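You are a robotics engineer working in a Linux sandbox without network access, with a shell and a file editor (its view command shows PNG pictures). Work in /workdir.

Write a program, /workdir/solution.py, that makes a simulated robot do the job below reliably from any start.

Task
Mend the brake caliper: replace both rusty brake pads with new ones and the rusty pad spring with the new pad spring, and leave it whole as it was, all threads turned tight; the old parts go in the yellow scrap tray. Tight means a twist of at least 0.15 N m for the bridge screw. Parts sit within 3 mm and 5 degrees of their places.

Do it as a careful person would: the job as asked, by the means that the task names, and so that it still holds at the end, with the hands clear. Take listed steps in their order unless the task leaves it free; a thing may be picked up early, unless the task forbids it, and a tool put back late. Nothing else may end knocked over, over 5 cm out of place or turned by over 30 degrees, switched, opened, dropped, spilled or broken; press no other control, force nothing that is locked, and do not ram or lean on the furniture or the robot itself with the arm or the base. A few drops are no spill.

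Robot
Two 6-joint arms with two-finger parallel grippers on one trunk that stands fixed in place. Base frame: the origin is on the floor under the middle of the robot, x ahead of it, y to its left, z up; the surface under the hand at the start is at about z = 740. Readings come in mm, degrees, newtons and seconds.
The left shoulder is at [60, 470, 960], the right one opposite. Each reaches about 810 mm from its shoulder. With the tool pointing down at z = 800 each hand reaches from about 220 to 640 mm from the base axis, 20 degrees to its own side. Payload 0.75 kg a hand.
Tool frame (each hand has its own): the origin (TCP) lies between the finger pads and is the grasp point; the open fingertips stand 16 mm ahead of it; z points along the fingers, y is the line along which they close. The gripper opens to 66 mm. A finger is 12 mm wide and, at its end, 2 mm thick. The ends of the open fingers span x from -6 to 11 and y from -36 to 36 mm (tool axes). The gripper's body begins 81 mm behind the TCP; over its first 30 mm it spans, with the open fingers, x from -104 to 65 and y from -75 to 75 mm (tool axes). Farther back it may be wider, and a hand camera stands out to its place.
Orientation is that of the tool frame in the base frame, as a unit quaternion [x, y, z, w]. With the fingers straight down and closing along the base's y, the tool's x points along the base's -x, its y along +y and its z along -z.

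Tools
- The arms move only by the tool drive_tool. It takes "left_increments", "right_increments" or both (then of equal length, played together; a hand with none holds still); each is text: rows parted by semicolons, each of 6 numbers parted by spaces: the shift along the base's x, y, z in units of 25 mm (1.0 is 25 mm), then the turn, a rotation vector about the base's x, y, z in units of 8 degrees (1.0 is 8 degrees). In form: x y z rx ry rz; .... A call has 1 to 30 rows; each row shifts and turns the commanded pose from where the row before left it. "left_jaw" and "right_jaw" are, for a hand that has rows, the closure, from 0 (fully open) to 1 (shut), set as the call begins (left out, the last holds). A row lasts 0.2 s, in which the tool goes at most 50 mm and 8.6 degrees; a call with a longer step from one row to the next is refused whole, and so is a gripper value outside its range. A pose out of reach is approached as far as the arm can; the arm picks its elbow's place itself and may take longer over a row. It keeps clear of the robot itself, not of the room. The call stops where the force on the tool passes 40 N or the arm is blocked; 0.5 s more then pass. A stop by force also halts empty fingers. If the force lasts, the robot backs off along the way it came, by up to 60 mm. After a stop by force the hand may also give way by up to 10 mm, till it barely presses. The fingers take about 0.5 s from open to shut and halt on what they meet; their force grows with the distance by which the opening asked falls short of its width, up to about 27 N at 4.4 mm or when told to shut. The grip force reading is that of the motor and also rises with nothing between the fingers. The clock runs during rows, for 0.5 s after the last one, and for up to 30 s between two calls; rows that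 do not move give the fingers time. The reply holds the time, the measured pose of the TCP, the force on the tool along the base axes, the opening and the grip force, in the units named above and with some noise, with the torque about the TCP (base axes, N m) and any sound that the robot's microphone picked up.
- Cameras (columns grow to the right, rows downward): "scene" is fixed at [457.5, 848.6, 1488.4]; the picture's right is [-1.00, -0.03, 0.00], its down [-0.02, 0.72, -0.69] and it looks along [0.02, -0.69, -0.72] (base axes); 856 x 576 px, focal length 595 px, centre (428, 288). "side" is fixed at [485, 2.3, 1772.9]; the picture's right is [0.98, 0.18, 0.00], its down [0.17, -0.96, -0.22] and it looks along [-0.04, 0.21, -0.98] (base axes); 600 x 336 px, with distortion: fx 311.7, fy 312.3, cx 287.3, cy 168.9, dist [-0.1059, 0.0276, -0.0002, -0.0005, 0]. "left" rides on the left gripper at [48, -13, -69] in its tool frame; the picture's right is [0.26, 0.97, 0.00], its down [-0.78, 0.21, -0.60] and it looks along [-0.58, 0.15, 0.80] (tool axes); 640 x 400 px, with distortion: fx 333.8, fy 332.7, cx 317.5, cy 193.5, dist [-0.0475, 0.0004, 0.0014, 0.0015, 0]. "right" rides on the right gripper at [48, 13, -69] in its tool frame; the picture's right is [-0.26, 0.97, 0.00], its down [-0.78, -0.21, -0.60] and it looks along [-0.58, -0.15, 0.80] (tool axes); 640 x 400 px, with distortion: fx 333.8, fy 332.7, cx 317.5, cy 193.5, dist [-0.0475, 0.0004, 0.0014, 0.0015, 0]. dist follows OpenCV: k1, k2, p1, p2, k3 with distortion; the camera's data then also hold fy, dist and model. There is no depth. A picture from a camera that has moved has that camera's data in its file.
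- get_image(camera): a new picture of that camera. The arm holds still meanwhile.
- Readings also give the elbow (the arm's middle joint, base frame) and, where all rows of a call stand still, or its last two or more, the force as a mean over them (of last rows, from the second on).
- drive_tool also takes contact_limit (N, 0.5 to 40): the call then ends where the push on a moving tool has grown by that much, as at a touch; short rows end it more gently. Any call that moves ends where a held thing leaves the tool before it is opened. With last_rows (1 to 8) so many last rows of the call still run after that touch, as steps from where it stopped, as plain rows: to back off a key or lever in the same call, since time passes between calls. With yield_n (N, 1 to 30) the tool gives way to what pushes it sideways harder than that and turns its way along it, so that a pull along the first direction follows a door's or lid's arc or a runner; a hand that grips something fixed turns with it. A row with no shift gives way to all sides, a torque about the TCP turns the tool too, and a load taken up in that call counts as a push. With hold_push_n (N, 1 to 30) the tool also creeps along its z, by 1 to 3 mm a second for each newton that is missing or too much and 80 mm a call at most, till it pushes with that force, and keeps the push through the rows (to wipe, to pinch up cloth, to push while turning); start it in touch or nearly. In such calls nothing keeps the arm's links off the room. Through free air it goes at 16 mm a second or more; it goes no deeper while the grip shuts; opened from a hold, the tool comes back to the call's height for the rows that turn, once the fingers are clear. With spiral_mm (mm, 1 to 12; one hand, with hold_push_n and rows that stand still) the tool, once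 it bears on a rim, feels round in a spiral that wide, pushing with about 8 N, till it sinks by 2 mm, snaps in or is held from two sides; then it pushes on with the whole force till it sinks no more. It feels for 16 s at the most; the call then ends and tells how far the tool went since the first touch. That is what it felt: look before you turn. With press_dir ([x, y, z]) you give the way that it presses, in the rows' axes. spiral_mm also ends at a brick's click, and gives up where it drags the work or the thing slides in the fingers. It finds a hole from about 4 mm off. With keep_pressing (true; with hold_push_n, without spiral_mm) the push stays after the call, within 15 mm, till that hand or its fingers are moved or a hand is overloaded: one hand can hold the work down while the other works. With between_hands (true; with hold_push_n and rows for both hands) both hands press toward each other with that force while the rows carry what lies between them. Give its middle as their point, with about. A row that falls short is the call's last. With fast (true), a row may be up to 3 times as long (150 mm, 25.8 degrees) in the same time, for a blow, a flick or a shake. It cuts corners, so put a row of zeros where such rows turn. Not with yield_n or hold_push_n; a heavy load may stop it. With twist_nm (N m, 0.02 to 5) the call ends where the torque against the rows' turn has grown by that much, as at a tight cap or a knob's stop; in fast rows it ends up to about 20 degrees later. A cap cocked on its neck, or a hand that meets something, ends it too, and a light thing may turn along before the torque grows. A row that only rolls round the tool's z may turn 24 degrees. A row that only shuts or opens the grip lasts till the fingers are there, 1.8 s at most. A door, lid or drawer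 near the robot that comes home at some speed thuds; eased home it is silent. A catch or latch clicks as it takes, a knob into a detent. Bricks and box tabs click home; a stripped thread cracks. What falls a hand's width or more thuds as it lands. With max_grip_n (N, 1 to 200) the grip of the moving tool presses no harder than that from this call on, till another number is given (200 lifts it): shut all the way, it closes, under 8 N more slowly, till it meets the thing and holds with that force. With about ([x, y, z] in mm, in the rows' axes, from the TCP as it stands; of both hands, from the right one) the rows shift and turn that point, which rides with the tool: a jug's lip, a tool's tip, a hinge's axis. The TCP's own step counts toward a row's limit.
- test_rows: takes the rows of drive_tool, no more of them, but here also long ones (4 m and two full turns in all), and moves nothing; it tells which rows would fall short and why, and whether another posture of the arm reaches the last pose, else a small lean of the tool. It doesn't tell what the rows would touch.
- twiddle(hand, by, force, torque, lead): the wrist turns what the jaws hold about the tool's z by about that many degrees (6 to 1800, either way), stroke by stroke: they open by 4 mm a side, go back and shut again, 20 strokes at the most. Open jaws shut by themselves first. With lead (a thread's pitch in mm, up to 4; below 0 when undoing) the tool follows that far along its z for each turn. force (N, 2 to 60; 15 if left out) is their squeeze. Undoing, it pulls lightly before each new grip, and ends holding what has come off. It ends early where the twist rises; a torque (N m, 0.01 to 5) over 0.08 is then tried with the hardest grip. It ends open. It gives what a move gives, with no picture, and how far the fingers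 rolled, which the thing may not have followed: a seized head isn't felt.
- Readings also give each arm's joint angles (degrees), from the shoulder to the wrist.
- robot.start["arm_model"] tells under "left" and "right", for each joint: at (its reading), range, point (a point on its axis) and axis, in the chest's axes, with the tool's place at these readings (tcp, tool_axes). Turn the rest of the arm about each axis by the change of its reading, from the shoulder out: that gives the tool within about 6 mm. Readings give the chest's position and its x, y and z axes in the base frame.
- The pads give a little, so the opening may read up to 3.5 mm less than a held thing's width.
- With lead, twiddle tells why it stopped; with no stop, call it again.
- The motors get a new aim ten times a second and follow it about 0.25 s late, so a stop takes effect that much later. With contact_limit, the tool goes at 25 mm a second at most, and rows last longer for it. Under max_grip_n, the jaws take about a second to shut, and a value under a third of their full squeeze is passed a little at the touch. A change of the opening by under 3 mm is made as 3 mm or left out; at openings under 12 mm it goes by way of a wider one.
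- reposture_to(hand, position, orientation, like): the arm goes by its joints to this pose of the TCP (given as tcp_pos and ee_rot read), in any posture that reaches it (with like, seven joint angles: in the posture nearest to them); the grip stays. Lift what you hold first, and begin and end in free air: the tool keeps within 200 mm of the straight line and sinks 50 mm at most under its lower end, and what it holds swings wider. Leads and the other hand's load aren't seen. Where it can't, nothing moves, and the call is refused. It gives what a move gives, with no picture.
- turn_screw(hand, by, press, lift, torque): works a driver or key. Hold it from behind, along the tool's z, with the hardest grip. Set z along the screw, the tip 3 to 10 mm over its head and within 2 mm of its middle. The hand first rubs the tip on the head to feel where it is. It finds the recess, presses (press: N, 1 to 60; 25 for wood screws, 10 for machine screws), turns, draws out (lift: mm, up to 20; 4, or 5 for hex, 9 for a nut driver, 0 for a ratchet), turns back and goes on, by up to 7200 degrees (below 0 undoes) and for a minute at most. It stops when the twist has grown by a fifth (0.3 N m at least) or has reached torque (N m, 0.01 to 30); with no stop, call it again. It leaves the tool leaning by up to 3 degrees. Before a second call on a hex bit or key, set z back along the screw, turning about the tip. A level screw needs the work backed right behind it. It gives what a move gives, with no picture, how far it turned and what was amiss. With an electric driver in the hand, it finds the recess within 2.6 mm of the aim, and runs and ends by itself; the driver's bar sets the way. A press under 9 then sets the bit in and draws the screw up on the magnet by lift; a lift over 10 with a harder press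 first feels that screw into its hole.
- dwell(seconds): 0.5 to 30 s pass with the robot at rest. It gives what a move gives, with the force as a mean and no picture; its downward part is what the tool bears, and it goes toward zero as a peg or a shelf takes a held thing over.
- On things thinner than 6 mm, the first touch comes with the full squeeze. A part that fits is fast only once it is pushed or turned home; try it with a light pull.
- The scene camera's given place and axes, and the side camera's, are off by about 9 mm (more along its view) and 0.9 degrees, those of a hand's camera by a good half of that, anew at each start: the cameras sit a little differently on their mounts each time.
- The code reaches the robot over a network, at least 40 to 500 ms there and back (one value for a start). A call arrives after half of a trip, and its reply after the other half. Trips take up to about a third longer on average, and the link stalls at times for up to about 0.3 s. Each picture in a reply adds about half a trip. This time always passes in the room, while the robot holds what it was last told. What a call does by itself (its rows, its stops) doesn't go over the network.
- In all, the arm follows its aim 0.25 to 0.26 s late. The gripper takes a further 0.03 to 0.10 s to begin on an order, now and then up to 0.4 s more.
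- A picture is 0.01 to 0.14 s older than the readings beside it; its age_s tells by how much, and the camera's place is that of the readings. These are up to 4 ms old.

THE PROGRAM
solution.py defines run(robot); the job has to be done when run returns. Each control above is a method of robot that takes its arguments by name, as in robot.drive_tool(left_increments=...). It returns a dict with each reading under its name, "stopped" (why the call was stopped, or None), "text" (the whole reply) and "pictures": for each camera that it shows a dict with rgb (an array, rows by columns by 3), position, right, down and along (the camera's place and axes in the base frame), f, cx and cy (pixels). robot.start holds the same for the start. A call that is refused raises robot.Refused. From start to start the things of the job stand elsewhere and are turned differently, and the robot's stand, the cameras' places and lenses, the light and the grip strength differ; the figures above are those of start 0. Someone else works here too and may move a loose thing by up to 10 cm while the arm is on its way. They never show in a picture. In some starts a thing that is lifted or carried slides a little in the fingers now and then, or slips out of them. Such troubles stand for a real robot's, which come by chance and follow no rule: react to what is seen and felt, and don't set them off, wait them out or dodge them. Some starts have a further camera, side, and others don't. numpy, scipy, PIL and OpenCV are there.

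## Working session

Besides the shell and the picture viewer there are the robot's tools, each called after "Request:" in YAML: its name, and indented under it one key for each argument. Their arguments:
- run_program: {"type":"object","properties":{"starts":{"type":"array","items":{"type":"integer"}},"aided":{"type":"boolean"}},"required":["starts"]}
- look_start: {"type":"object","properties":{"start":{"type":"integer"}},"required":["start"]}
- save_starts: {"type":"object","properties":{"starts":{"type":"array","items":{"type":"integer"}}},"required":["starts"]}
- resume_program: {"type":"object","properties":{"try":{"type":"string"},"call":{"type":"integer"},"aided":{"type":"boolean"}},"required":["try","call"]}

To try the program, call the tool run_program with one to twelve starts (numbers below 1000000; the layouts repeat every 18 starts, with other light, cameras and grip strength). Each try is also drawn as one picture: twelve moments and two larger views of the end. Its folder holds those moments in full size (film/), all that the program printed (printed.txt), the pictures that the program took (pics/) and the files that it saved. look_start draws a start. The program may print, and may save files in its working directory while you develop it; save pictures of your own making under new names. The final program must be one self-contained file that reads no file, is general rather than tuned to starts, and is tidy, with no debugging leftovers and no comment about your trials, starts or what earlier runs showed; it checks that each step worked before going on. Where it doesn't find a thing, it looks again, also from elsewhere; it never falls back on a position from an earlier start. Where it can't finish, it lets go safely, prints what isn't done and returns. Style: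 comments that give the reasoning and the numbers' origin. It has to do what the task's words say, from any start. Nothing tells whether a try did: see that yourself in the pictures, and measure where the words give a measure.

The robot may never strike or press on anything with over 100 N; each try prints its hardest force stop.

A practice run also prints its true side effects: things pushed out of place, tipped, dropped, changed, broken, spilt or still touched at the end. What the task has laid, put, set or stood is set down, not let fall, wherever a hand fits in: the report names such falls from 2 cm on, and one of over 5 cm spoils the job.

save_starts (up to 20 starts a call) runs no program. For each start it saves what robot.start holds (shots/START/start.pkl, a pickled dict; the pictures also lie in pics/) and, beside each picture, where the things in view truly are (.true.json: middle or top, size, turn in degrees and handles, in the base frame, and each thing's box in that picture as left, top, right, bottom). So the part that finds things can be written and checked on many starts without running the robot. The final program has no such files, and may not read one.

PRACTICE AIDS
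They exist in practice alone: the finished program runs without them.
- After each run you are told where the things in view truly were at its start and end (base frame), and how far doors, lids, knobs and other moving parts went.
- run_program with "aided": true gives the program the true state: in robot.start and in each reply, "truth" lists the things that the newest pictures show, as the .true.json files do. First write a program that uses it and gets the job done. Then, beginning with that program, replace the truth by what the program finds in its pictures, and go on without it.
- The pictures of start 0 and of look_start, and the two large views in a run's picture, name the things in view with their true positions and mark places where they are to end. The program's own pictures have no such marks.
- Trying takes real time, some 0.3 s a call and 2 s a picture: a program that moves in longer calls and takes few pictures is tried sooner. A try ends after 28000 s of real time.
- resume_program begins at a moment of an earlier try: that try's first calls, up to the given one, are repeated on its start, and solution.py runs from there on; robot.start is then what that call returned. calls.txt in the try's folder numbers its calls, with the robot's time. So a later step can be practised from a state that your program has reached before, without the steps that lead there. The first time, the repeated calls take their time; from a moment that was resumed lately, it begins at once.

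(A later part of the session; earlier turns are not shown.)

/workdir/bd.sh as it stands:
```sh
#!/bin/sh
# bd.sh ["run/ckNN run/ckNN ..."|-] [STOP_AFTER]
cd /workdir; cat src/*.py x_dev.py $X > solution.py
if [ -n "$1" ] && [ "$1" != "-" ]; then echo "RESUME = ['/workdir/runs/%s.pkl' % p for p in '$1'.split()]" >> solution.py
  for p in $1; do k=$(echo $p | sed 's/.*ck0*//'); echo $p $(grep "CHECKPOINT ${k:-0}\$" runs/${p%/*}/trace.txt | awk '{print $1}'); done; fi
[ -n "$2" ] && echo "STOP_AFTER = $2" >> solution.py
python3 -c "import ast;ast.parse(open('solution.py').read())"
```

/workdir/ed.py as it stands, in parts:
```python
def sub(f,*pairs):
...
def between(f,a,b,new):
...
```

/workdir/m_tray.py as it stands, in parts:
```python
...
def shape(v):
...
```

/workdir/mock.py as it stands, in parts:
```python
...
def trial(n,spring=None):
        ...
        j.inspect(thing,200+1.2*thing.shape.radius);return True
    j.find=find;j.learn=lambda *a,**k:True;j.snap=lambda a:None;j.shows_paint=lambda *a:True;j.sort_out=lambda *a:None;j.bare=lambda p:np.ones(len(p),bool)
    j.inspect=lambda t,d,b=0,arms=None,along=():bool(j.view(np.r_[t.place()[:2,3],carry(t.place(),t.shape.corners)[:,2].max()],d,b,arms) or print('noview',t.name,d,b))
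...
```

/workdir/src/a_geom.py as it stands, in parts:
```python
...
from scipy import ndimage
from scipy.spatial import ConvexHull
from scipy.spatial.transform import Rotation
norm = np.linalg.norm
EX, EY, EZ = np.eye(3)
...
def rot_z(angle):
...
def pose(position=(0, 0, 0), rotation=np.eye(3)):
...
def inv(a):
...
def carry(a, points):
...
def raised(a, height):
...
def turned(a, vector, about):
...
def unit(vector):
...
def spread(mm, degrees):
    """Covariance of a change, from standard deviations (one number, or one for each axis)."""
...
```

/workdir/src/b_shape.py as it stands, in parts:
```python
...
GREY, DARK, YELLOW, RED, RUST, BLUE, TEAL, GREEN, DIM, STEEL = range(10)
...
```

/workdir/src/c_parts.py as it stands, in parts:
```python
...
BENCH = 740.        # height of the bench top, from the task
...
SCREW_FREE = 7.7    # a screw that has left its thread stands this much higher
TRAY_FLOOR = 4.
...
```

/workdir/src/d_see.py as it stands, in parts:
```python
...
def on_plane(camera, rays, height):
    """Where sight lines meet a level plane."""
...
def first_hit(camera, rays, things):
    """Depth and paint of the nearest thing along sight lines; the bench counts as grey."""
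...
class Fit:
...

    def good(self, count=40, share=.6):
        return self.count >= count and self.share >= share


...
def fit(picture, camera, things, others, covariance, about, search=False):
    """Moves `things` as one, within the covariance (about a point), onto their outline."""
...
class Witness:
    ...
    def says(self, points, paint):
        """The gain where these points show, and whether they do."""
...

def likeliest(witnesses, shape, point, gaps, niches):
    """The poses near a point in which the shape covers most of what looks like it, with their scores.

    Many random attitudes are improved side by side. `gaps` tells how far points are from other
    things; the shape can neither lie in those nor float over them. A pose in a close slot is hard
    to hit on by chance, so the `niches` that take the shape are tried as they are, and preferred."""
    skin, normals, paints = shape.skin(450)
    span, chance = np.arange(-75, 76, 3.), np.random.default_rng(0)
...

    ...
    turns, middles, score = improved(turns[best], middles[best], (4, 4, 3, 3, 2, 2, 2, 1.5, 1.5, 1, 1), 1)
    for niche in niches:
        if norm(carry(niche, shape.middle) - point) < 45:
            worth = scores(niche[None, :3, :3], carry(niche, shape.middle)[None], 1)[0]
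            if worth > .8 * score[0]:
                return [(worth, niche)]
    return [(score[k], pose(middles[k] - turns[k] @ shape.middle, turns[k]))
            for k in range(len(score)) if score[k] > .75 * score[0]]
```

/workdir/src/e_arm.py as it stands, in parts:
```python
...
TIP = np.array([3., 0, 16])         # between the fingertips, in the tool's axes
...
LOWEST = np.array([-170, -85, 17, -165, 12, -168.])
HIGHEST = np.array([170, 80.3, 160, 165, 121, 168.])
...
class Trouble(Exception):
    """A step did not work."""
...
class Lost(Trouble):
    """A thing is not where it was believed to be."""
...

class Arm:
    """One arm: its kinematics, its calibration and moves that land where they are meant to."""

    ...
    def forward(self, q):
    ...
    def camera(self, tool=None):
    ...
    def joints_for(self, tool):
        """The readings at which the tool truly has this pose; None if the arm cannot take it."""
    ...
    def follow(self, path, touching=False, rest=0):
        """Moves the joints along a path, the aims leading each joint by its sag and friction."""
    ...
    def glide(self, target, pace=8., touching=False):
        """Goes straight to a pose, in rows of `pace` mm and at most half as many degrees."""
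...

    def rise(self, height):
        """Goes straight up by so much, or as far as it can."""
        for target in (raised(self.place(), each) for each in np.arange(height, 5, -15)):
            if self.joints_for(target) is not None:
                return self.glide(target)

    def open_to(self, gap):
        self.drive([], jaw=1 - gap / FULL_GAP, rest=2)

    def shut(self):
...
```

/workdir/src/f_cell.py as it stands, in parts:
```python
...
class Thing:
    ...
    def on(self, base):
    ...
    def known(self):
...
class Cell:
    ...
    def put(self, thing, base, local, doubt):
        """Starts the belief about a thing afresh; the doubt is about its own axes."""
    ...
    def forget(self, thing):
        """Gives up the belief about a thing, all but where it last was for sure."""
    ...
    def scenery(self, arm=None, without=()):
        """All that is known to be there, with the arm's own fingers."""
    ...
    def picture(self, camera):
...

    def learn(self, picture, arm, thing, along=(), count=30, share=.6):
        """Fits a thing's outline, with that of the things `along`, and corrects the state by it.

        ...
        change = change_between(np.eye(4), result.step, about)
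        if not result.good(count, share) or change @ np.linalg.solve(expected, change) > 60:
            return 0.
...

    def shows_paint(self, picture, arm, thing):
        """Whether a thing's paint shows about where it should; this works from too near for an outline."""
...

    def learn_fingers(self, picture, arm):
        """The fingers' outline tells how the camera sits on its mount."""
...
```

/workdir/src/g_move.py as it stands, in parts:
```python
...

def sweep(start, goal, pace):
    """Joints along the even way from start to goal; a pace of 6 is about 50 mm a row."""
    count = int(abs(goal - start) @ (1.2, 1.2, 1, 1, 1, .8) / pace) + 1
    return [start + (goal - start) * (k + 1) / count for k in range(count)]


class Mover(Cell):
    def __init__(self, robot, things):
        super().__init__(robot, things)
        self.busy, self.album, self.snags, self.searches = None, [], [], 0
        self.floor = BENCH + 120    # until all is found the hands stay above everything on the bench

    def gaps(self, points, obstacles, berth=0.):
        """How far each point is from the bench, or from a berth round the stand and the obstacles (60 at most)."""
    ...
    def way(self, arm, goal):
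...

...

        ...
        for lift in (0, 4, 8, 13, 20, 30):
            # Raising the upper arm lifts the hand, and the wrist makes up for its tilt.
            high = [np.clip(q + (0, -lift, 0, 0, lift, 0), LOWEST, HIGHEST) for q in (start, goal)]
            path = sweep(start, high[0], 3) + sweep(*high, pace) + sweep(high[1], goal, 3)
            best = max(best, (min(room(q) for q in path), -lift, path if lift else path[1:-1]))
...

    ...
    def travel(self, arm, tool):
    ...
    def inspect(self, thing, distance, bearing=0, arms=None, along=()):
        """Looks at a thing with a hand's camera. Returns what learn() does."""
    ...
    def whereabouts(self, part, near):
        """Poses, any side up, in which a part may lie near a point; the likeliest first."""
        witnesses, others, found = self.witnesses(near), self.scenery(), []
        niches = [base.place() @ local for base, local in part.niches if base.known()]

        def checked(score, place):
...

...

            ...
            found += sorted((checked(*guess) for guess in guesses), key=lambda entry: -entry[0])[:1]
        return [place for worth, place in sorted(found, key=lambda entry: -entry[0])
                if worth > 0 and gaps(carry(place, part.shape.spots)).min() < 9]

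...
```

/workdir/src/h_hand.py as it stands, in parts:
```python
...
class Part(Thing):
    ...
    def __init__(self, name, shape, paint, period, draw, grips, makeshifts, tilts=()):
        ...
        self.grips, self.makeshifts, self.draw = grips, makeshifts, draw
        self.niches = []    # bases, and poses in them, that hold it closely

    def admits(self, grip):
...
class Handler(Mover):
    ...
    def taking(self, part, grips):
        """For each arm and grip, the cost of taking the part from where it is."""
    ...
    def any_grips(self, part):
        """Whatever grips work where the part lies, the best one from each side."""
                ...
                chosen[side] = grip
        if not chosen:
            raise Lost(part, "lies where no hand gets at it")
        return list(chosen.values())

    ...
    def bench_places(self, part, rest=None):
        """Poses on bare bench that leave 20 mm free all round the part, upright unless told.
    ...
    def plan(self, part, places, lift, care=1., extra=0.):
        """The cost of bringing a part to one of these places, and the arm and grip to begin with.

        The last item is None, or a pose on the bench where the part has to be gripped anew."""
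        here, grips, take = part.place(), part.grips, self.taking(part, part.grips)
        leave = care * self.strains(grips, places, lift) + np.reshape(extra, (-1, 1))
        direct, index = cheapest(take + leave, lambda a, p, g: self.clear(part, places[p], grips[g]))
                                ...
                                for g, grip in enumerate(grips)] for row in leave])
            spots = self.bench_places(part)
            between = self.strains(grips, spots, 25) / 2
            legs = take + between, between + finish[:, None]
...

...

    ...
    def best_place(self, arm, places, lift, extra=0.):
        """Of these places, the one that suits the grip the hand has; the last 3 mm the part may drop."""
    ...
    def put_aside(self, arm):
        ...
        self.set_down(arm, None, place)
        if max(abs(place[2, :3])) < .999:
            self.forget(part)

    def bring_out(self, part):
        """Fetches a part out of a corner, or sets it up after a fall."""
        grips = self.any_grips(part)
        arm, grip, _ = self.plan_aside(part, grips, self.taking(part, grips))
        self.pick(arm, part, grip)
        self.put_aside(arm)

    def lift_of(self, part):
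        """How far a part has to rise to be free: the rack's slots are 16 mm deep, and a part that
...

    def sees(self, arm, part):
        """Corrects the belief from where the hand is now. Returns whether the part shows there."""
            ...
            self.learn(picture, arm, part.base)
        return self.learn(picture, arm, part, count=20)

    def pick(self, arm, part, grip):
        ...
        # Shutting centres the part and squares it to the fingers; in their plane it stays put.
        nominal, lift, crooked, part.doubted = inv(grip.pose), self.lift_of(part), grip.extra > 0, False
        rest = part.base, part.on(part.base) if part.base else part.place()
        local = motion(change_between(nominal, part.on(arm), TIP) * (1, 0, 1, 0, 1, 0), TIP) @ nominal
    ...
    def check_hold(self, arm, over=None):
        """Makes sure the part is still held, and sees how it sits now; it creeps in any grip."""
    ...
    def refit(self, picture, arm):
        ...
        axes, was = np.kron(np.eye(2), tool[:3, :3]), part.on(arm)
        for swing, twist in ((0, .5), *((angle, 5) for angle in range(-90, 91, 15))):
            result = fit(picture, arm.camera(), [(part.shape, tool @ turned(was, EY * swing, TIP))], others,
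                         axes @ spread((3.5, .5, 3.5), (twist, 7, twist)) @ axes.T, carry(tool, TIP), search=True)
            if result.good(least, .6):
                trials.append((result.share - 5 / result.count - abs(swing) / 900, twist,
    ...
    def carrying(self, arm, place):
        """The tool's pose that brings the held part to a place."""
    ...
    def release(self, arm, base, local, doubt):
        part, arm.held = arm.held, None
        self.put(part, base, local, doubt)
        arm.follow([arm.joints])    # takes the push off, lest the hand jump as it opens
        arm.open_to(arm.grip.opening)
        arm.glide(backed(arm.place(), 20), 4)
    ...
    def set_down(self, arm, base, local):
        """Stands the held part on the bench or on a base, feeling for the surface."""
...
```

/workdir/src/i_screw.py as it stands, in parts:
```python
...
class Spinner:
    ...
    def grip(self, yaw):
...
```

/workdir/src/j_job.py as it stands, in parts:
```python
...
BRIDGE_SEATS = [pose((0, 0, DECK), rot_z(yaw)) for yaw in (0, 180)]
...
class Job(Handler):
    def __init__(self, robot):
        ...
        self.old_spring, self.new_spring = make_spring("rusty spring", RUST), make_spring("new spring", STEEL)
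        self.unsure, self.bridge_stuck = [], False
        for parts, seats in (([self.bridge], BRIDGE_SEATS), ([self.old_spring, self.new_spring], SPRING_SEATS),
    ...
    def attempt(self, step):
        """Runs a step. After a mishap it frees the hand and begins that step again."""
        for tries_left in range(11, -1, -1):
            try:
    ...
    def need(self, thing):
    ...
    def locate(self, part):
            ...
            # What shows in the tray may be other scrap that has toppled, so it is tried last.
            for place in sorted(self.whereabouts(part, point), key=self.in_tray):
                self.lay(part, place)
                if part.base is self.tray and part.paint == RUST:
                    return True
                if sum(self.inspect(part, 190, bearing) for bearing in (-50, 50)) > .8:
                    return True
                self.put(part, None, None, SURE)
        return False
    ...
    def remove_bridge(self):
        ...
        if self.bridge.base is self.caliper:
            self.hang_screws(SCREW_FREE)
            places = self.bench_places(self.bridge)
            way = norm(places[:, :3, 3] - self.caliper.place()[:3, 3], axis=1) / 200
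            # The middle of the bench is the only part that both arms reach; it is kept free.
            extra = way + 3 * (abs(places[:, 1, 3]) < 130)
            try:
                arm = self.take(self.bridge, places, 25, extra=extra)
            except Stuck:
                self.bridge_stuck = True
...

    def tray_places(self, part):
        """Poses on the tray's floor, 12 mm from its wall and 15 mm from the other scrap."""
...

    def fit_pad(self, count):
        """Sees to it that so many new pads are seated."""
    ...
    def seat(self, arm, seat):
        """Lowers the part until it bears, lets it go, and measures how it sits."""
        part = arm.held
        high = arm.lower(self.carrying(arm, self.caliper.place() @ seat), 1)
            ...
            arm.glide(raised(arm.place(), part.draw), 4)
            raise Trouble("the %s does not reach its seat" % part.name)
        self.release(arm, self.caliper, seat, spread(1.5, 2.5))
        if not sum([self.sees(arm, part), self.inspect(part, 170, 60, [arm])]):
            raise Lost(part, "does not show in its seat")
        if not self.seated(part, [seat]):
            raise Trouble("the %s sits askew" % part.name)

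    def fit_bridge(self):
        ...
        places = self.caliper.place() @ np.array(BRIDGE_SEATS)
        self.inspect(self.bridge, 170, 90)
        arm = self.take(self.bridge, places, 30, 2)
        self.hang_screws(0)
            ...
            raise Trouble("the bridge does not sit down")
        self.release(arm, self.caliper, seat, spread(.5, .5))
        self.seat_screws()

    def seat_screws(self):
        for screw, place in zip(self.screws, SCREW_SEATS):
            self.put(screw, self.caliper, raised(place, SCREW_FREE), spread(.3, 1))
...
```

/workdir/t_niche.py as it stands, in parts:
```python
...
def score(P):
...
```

```bash
cd /workdir && cat > /tmp/e3.py <<'EOF'
from ed import *
sub('src/a_geom.py','from scipy.spatial import ConvexHull','from scipy.spatial import ConvexHull, KDTree')
sub('src/d_see.py',
'''    def good(self, count=40, share=.6):
        return self.count >= count and self.share >= share
''','''    def good(self, count, share, ends=0.):
        return self.count >= count and self.share >= share and self.ends >= ends
''',
'''def likeliest(witnesses, shape, point, gaps, niches):''','''def presence(witnesses, shape, paint, place):
    """How clearly a shape's paint shows at a place: about 0.7 if it is there, under 0.2 if not."""
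    skin, normals, paints = shape.skin(1500)
    sums = np.array([0., 5.])
    for witness in witnesses:
        facing = normals @ place[:3, :3].T @ unit(witness.camera[:3, 3] - place[:3, 3])
        sums += np.array(witness.says(carry(place, skin), paints)) @ (facing.clip(0) * (paints == paint))
    return sums[0] / sums[1]


def likeliest(witnesses, shape, point, gaps):''',
'''    things; the shape can neither lie in those nor float over them. A pose in a close slot is hard
    to hit on by chance, so the `niches` that take the shape are tried as they are, and preferred."""
''','''    things; the shape can neither lie in those nor float over them."""
''',
'''    for niche in niches:
        if norm(carry(niche, shape.middle) - point) < 45:
            worth = scores(niche[None, :3, :3], carry(niche, shape.middle)[None], 1)[0]
            if worth > .8 * score[0]:
                return [(worth, niche)]
''','')
sub('src/g_move.py',
'''        niches = [base.place() @ local for base, local in part.niches if base.known()]
''','''        # A pose in a close slot is hard to hit on by chance, so each slot is tried as it is.
        niches = [base.place() @ local for base, local in part.niches if base.known()]
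        scores = [presence(witnesses, part.shape, part.paint, niche) for niche in niches]
        slotted = [niches[np.argmax(scores)]] if max(scores) > .5 else []
''',
'''point, gaps, niches)''','''point, gaps)''',
'''        return [place for worth, place in sorted(found, key=lambda entry: -entry[0])
                if worth > 0''','''        return slotted + [place for worth, place in sorted(found, key=lambda entry: -entry[0])
                          if worth > 0''')
sub('src/f_cell.py',
'''count=30, share=.6):''','''count=30, share=.6, ends=.3):''',
'''result.good(count, share) or''','''result.good(count, share, ends) or''')
between('src/f_cell.py','    def shows_paint(','    def learn_fingers','')
between('src/e_arm.py','    def rise(self, height):','    def open_to','''    def rise(self, height):
        """Goes straight up by so much; where it cannot, the upper arm lifts the hand in an arc."""
        target = raised(self.place(), height)
        if height > 5 and self.joints_for(target) is not None:
            self.glide(target)
        elif height > 5:
            self.follow(sweep(self.joints, hoisted(self.joints, height / 7), 2))

''')
sub('src/e_arm.py','''class Arm:
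''','''def sweep(start, goal, pace):
    """Joints along the even way from start to goal; a pace of 6 is about 50 mm a row."""
    count = int(abs(goal - start) @ (1.2, 1.2, 1, 1, 1, .8) / pace) + 1
    return [start + (goal - start) * (k + 1) / count for k in range(count)]


def hoisted(q, angle):
    """Raising the upper arm lifts the hand by about 7 mm a degree; the wrist makes up for its tilt."""
    return np.clip(q + (0, -angle, 0, 0, angle, 0), LOWEST, HIGHEST)


class Arm:
''')
between('src/g_move.py','def sweep(start','class Mover','')
sub('src/g_move.py','''            # Raising the upper arm lifts the hand, and the wrist makes up for its tilt.
            high = [np.clip(q + (0, -lift, 0, 0, lift, 0), LOWEST, HIGHEST) for q in (start, goal)]
''','''            high = hoisted(start, lift), hoisted(goal, lift)
''')
sub('src/h_hand.py',
'''        self.niches = []    # bases, and poses in them, that hold it closely
''','''        self.flats = [rest for rest, _ in self.stances if max(abs(rest[2, :3])) > .999]     # the stable ones
        self.niches = []        # bases, and poses in them, that hold it closely
        self.dropped = False    # whether it has been lifted and not set down since
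''',
'''        if not chosen:
            raise Lost(part, "lies where no hand gets at it")
''','',
'''        grips = self.any_grips(part)
        arm, grip''','''        grips = self.any_grips(part)
        if not grips:
            raise Lost(part, "lies where no hand gets at it")
        arm, grip''',
'''        here, grips, take = part.place(), part.grips, self.taking(part, part.grips)
''','''        here, grips, rest = part.place(), part.grips, None
        if here[2, 2] < .9 and places[:, 2, 2].min() < .9:     # it lies on its side, and may stay so
            grips, rest = self.any_grips(part) or grips, max(part.flats, key=lambda flat: flat[2, :3] @ here[2, :3])
        take = self.taking(part, grips)
''',
'''            spots = self.bench_places(part)
            between''','''            spots = self.bench_places(part, rest)
            between''',
'''    def sees(self, arm, part):''','''    def sees(self, arm, part, ends=0.):''',
'''        return self.learn(picture, arm, part, count=20)''','''        return self.learn(picture, arm, part, count=20, ends=ends)''',
'''        nominal, lift, crooked, part.doubted = inv(grip.pose), self.lift_of(part), grip.extra > 0, False
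''','''        nominal, lift, crooked = inv(grip.pose), self.lift_of(part), grip.extra > 0
        part.doubted, part.dropped = False, True
''',
'''        part, arm.held = arm.held, None
        self.put(part, base, local, doubt)
''','''        part, arm.held = arm.held, None
        part.dropped = False
        self.put(part, base, local, doubt)
''',
'''        for swing, twist in ((0, .5), *((angle, 5) for angle in range(-90, 91, 15))):
            result = fit(picture, arm.camera(), [(part.shape, tool @ turned(was, EY * swing, TIP))], others,
                         axes @ spread((3.5, .5, 3.5), (twist, 7, twist)) @ axes.T, carry(tool, TIP), search=True)
            if result.good(least, .6):''','''        for swing, slide, twist in ((0, 3.5, .5), (0, 12, .5), *((angle, 3.5, 5) for angle in range(-90, 91, 15))):
            result = fit(picture, arm.camera(), [(part.shape, tool @ turned(was, EY * swing, TIP))], others,
                         axes @ spread((slide, .5, 3.5), (twist, 7, twist)) @ axes.T, carry(tool, TIP), search=True)
            if result.good(least, .6, .3):''')
between('src/j_job.py','    def tray_places(self','    def fit_pad','''    def tray_places(self, part, strays=()):
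        """Poses on the tray's floor, 12 mm from its wall, and a cost for each: scrap goes near the wall,
        which leaves room for the rest, and keeps 15 mm from other scrap."""
        spots = np.array([pose((x, y, TRAY_FLOOR - BENCH), rot_z(yaw)) for x in range(-48, 49, 16)
                          for y in range(-72, 73, 18) for yaw in range(0, 360, 20)])
        places = np.concatenate([spots @ flat for flat in part.flats])
        points = np.array([carry(place, part.shape.spots[::8])[:, :2] for place in places])
        inside = (abs(points) < (63, 88)).all((1, 2))
        taken = np.vstack([[1000, 0, 0], *strays, *(carry(other.on(self.tray), other.shape.spots[::3])
                                                    for other in self.things
                                                    if other.base is self.tray and other is not part)])
        crowding = (1 - KDTree(taken[:, :2]).query(points[inside])[0].min(1) / 15).clip(0)
        return self.tray.place() @ places[inside], 30 * crowding + .5 - abs(places[inside, 0, 3]) / 100

    def check_tray(self, picture, arm):
        """From too near for its outline, the tray's paint has to show where it should, or it is looked
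        for anew. Returns points on its floor where scrap lies that has been moved or has toppled."""
        rays = picture.rays(picture.grid.reshape(-1, 2))
        paints = first_hit(arm.camera(), rays, self.scenery(arm))[1].reshape(picture.grid.shape[:2])
        yellow, rusty = picture.paint[[YELLOW, RUST], 2::4, 2::4] > .5
        expected, plain = paints == YELLOW, ~rusty & ~np.isin(paints, (RUST, DIM))
        if (expected & yellow & plain).sum() < .7 * ((expected | yellow) & plain).sum():
            self.forget(self.tray)
            self.need(self.tray)
            return ()
        rays = rays[ndimage.binary_erosion(expected & rusty, iterations=2).ravel()]
        return carry(inv(self.tray.place()), on_plane(arm.camera(), rays, BENCH + TRAY_FLOOR + 3))

    def scrap(self, part):
        self.need(self.tray)
        self.need(part)
        if part.base is self.tray and not part.dropped:
            return
        if not self.inspect(self.tray, 300):
            raise Lost(self.tray, "is not where it was")
        places, extra = self.tray_places(part)
        if part.base is self.tray:
            # It fell in, and may lean on the wall or on other scrap: it is laid down like the rest.
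            self.retakes -= 1
            if self.retakes < 0 or np.isinf(self.plan(part, places, 50)[0]):
                return self.unsure.append("the %s fell into the tray and was left as it lay" % part.name)
        arm = self.take(part, places, 50, extra=extra)
        place = self.best_place(arm, places, 50, extra)
        self.travel(arm, self.carrying(arm, raised(place, 50)))
        places, extra = self.tray_places(part, self.check_tray(self.check_hold(arm, self.tray), arm))
        place = self.best_place(arm, places, 50, extra + norm(places - place, axis=(1, 2)) / 100)
        self.set_down(arm, self.tray, inv(self.tray.place()) @ place)

''')
sub('src/j_job.py',
'''self.unsure, self.bridge_stuck = [], False''','''self.unsure, self.bridge_stuck, self.retakes = [], False, 6''',
'''range(11, -1, -1)''','''range(15, -1, -1)''',
'''            for place in sorted(self.whereabouts(part, point), key=self.in_tray):
                self.lay(part, place)
                if part.base is self.tray and part.paint == RUST:
                    return True
                if sum(self.inspect(part, 190, bearing) for bearing in (-50, 50)) > .8:
                    return True
''','''            for place in sorted(self.whereabouts(part, point), key=self.in_tray):
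                self.lay(part, place)
                if sum(self.inspect(part, 190, bearing) for bearing in (-50, 50)) > .8:
                    return True
                if part.base is self.tray and part.paint == RUST:
                    return True
''',
'''[self.sees(arm, part), self.inspect''','''[self.sees(arm, part, .3), self.inspect''',
'''        self.inspect(self.bridge, 170, 90)
''','''        if not (self.bridge.doubted or self.inspect(self.bridge, 170, 90)):
            raise Lost(self.bridge, "is not where it was")
''',
'''        self.release(arm, self.caliper, seat, spread(.5, .5))
        self.seat_screws()

    def seat_screws(self):
''','''        self.hang_screws(SCREW_FREE)
        self.leave_in(arm, seat)
        self.seat_screws()

    def seat_screws(self):
        """The bushes hold the bridge to 0.5 mm, and its screws stand loose on their threads."""
        self.put(self.bridge, self.caliper, BRIDGE_SEATS[0], spread(.5, .5))
''',
'''        """Lowers the part until it bears, lets it go, and measures how it sits."""
''','''        """Lowers the part until it bears."""
''',
'''            raise Trouble("the %s does not reach its seat" % part.name)
''','''            raise Trouble("the %s does not reach its seat" % part.name)
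        self.leave_in(arm, seat)

    def leave_in(self, arm, seat):
        """Lets the part go, and measures how it sits."""
        part = arm.held
''')
sub('src/h_hand.py','''        if max(abs(place[2, :3])) < .999:
            self.forget(part)''','''        if max(abs(place[2, :3])) < .999:
            self.forget(part)''')
EOF
python3 - < /tmp/e3.py && sed -i 's/j.shows_paint=lambda \*a:True/j.check_tray=lambda *a:()/' mock.py && cat x_drop.py && sh mk.sh "0 1 2 3" "9 15 16 17" | cut -c1-260; python3 wv.py 044_start22:0 044_start22:15 044_start23:0 044_start18:0 044_start18:3
```

```text
# ---- drop test: lets parts fall on purpose to practise the recovery ----
CYCLES = [('pad', 'bench'), ('spring', 'bench'), ('pad', 'caliper'), ('pad', 'rack'), ('spring', 'caliper'), ('pad', 'tray')]
def _cycle(job, kind, where, rng):
    part = job.new_spring if kind == 'spring' else job.new_pads[0]
    def flip():
        job.need(part); keep = part.stances
        over = [(stance(part.shape, rot_x(s * a)), 0) for s in (1, -1) for a in (106, 112)]
        grips = [g for g in all_round([(0, -9, 9), (0, 9, 9)], EX, 37.3, 10, 2, (3, 1), 15) if abs(g.pose[2, 2] + .707) < .01]
        def plan():
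            part.stances = over; job.righting_grips = lambda *a: None
            try: return job.plan_aside(part, grips, job.taking(part, grips))
            finally: part.stances = keep; del job.righting_grips
        try: plan()
        except Trouble:
            places = job.bench_places(part); was = part.local; good = []
            for p in rng.permutation(places[job.strains(grips, places, 30).min((0, 2)) < 7]):
                part.local = p
                try: plan(); good.append(p)
                except Trouble: pass
                if len(good) > 2: break
            part.local = was; arm = job.take(part, np.array(good), 25); job.set_down(arm, None, job.best_place(arm, np.array(good), 25))
        arm, grip, place = plan(); job.pick(arm, part, grip); job.set_down(arm, None, place); job.forget(part)
        box_['t'] = _S['time']; print('  FLIPPED')
    def get():
        places = job.bench_places(part); return job.take(part, places, 40, extra=norm(places[:, :2, 3] - (400, 0), axis=1) / 200)
    box_ = {}
    def first():
        arm = get()
        for _ in range(300):
            base = dict(bench=None, caliper=job.caliper, rack=job.rack, tray=job.tray)[where]
            xy = base.place()[:2, 3] + rng.normal(0, 25, 2) if base else rng.uniform((340, -250), (540, 250))
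            top = dict(bench=0, caliper=125, rack=70, tray=40)[where]
            P = pose((*xy, part.rests[0][2, 3] + top + (rng.uniform(40, 160) if not base else rng.uniform(25, 50))), turn(rng.normal(0, 10, 3) * (1, 1, 0)) @ rot_z(rng.uniform(0, 360)))
            tool = job.carrying(arm, P)
            if arm.strain(tool) < 5 and job.gaps(carry(P, part.shape.corners), job.scenery(without=[part])).min() > 15 and job.room(tool, 40, job.scenery(without=[part])) > 15: break
        else: job.put_aside(arm); return
        job.travel(arm, tool); arm.drive([], jaw=1 - (arm.gap + 14) / 66, rest=6); job.forget(part); box_['t'] = _S['time']
        print('  DROP', kind, where, P[:3, 3])
    _attempt(job, flip if where == 'flip' else first)
    if 't' not in box_: return
    def second():
        job.need(part)
        print('   at', part.base and part.base.name, 'up', part.place()[2, :3], _vs(part))
        arm = get()
        job.put_aside(arm); ok = job.sees(arm, part)
        print('   back', ok, '%.0fs' % (_S['time'] - box_['t']), _vs(part))
    _attempt(job, second)
def _drop_steps(self):
    rng = np.random.default_rng(int(abs(self.arms[0].joints).sum() * 1000) + SEED)
    st = [_steps(self)[0]] + [('cycle', lambda c=c: _cycle(self, *c, rng)) for c in CYCLES]
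    _S['k'] = _S.get('first', 0); return st[_S['k']:STOP_AFTER]
Job.steps = _drop_steps
def _once(self, step):
    global _attempt
    keep, _attempt = _attempt, (lambda s, f: f()) if _S.get('k') else _attempt
    def g():
        global _attempt
        _attempt = keep; step()
    return _my_attempt(self, g)
Job.attempt = _once
SEED = 0
9 [ 525. -100.] | R25:100 R0:320 R19/43 >(345,-150)/64 | R14/42 >(370,25)/59 L0/51 >tray/64 | R15/42 >(395,25)/54 L5/49 >tray/52 | R30/40 >(395,25)/54 L5/49 >tray/49 | R15/51 >seat/41 | R30/56 >seat/39 | R14/94 >seat/41 | R19/106 >seat/41 | 14s 279calls 2645ro
15 [525. 100.] | L0:320 L25:100 L19/42 >(395,150)/100 | L14/42 >tray/97 | L15/42 >tray/59 | L29/40 >tray/57 | R10/43 >(395,0)/51 L14/55 >seat/41 | R30/36 >(420,-50)/49 L30/54 >seat/38 | R0/87 >(370,-25)/51 L14/55 >seat/41 | L19/96 >seat/41 | 12s 286calls 2804r
16 [475. -50.] | L20:100 R0:320 R14/42 >(370,-175)/81 | R14/42 >(320,50)/57 L0/69 >tray/67 | L35/40 >tray/54 | R25/41 >(370,50)/60 L0/56 >tray/58 | R15/67 >seat/44 | R25/66 >seat/42 | R14/64 >seat/41 | R19/95 >seat/47 | 12s 265calls 2604rows
noview new spring 253.67488798311553 0
17 [475.  50.] | L0:320 R20:100 L14/40 >(345,150)/104 | L14/42 >tray/109 | L14/45 >tray/73 | L25/43 >tray/47 | R5/48 >(370,-25)/58 L15/52 >seat/44 | R0/63 >(370,-75)/64 L25/52 >seat/40 | R39/39 >(320,25)/85 L10/47 >seat/36 | L19/106 >seat/47 | 16s 295calls 301
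0 [475. 150.] | L0:320 L0:320 L0/53 >(345,150)/88 | L0/54 >tray/81 | L0/57 >tray/99 | L4/46 >tray/87 | R20/40 >(320,50)/49 L0/67 >seat/56 | R5/44 >(320,25)/49 L5/62 >seat/45 | L15/44 >seat/69 | L0/88 >seat/53 | 13s 258calls 2469rows
1 [ 475. -150.] | R0:320 R0:320 R0/53 >(345,-150)/88 | R0/54 >(345,0)/48 L0/48 >tray/49 | R0/57 >(320,0)/54 L0/50 >tray/54 | R4/46 >(345,0)/53 L10/58 >tray/52 | R0/85 >seat/56 | R5/68 >seat/45 | Rx16/36 >(420,-350)/87 R0/101 >seat/53 | R0/88 >seat/53 | 18s 298
2 [475.  50.] | L0:320 R20:100 L14/40 >(345,150)/104 | L14/42 >tray/109 | L14/45 >tray/73 | L24/43 >tray/47 | R5/48 >(370,-25)/58 L15/52 >seat/44 | R0/63 >(370,-75)/64 L25/52 >seat/40 | R35/40 >(320,25)/83 L10/47 >seat/36 | L19/106 >seat/47 | 16s 295calls 3071
3 [475.  50.] | L0:320 R20:100 L14/40 >(345,150)/104 | L14/42 >tray/109 | L14/45 >tray/73 | L25/43 >tray/47 | R0/63 >(370,-100)/73 L24/41 >seat/56 | R5/48 >(395,-100)/64 L30/45 >seat/46 | L15/44 >seat/41 | L19/106 >seat/47 | 13s 268calls 2761rows
044_start22:0 2s true ([493.0, 51.0, 816.0], 0) clusters [[507.0, 51.0, 832.0]] found [([501.0, 51.0, 816.0], [-0.0, 0.0, 1.0]), ([480.0, 52.0, 822.0], [0.76, -0.05, -0.65])]
044_start22:15 2s true ([493.0, 51.0, 816.0], 0) clusters [[507.0, 51.0, 838.0]] found [([501.0, 51.0, 816.0], [-0.0, 0.0, 1.0]), ([477.0, 49.0, 823.0], [0.78, -0.06, -0.63])]
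044_start23:0 1s true ([498.0, -310.0, 776.0], 0) clusters [[493.0, -297.0, 778.0]] found [([499.0, -308.0, 777.0], [0.0, -0.0, 1.0]), ([518.0, -308.0, 775.0], [0.93, -0.1, -0.36])]
044_start18:0 1s true ([392.0, -54.0, 749.0], 86) clusters [[382.0, -37.0, 742.0]] found [([390.0, -53.0, 746.0], [-1.0, -0.0, 0.05])]
044_start18:3 3s true ([440.0, 393.0, 777.0], 12) clusters [[468.0, 464.0, 742.0], [516.0, 464.0, 742.0]] found []
```

```bash
cd /workdir && cat > x_slip.py <<'EOF'


# ---- practice only: lets parts go at random points of a carry, to exercise the recovery ----
_rng = np.random.default_rng(); _drive0 = Arm.drive; SLIPS = dict(rate=.3, bridge=0., most=5)
def _slippy(self, aims, jaw=None, rest=0):
    if self.held and len(aims) and _S.get('fuse') is not None and not self.touching:
        way = np.cumsum(norm(np.diff([self.forward(q)[:3, 3] for q in (self.aim, *aims)], axis=0), axis=1))
        if way[-1] > _S['fuse']:
            k = np.searchsorted(way, _S['fuse']); _S['fuse'] = None; SLIPS['most'] -= 1
            _drive0(self, aims[:k + 1]); tr('INJECT', _vs(self.held)); _drive0(self, [], jaw=1 - (self.gap + 9) / 66, rest=4)
            raise Lost(self.held, 'let go')
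        _S['fuse'] -= way[-1]
    return _drive0(self, aims, jaw, rest)
Arm.drive = _slippy
def _arm_fuse(self, arm, part, grip):
    on = SLIPS['most'] > 0 and _rng.random() < SLIPS['bridge' if part is self.bridge else 'rate']
    _S['fuse'] = (_rng.uniform(15, 70) if _rng.random() < .45 else _rng.uniform(70, 450)) if on else None
_wrap(Handler, 'pick', _arm_fuse)
EOF
X=x_slip.py ./bd.sh - 11; rm -rf runs/026* runs/030* runs/031* runs/032_start{0,2,4,8,14}
```

```text
(no output)
```

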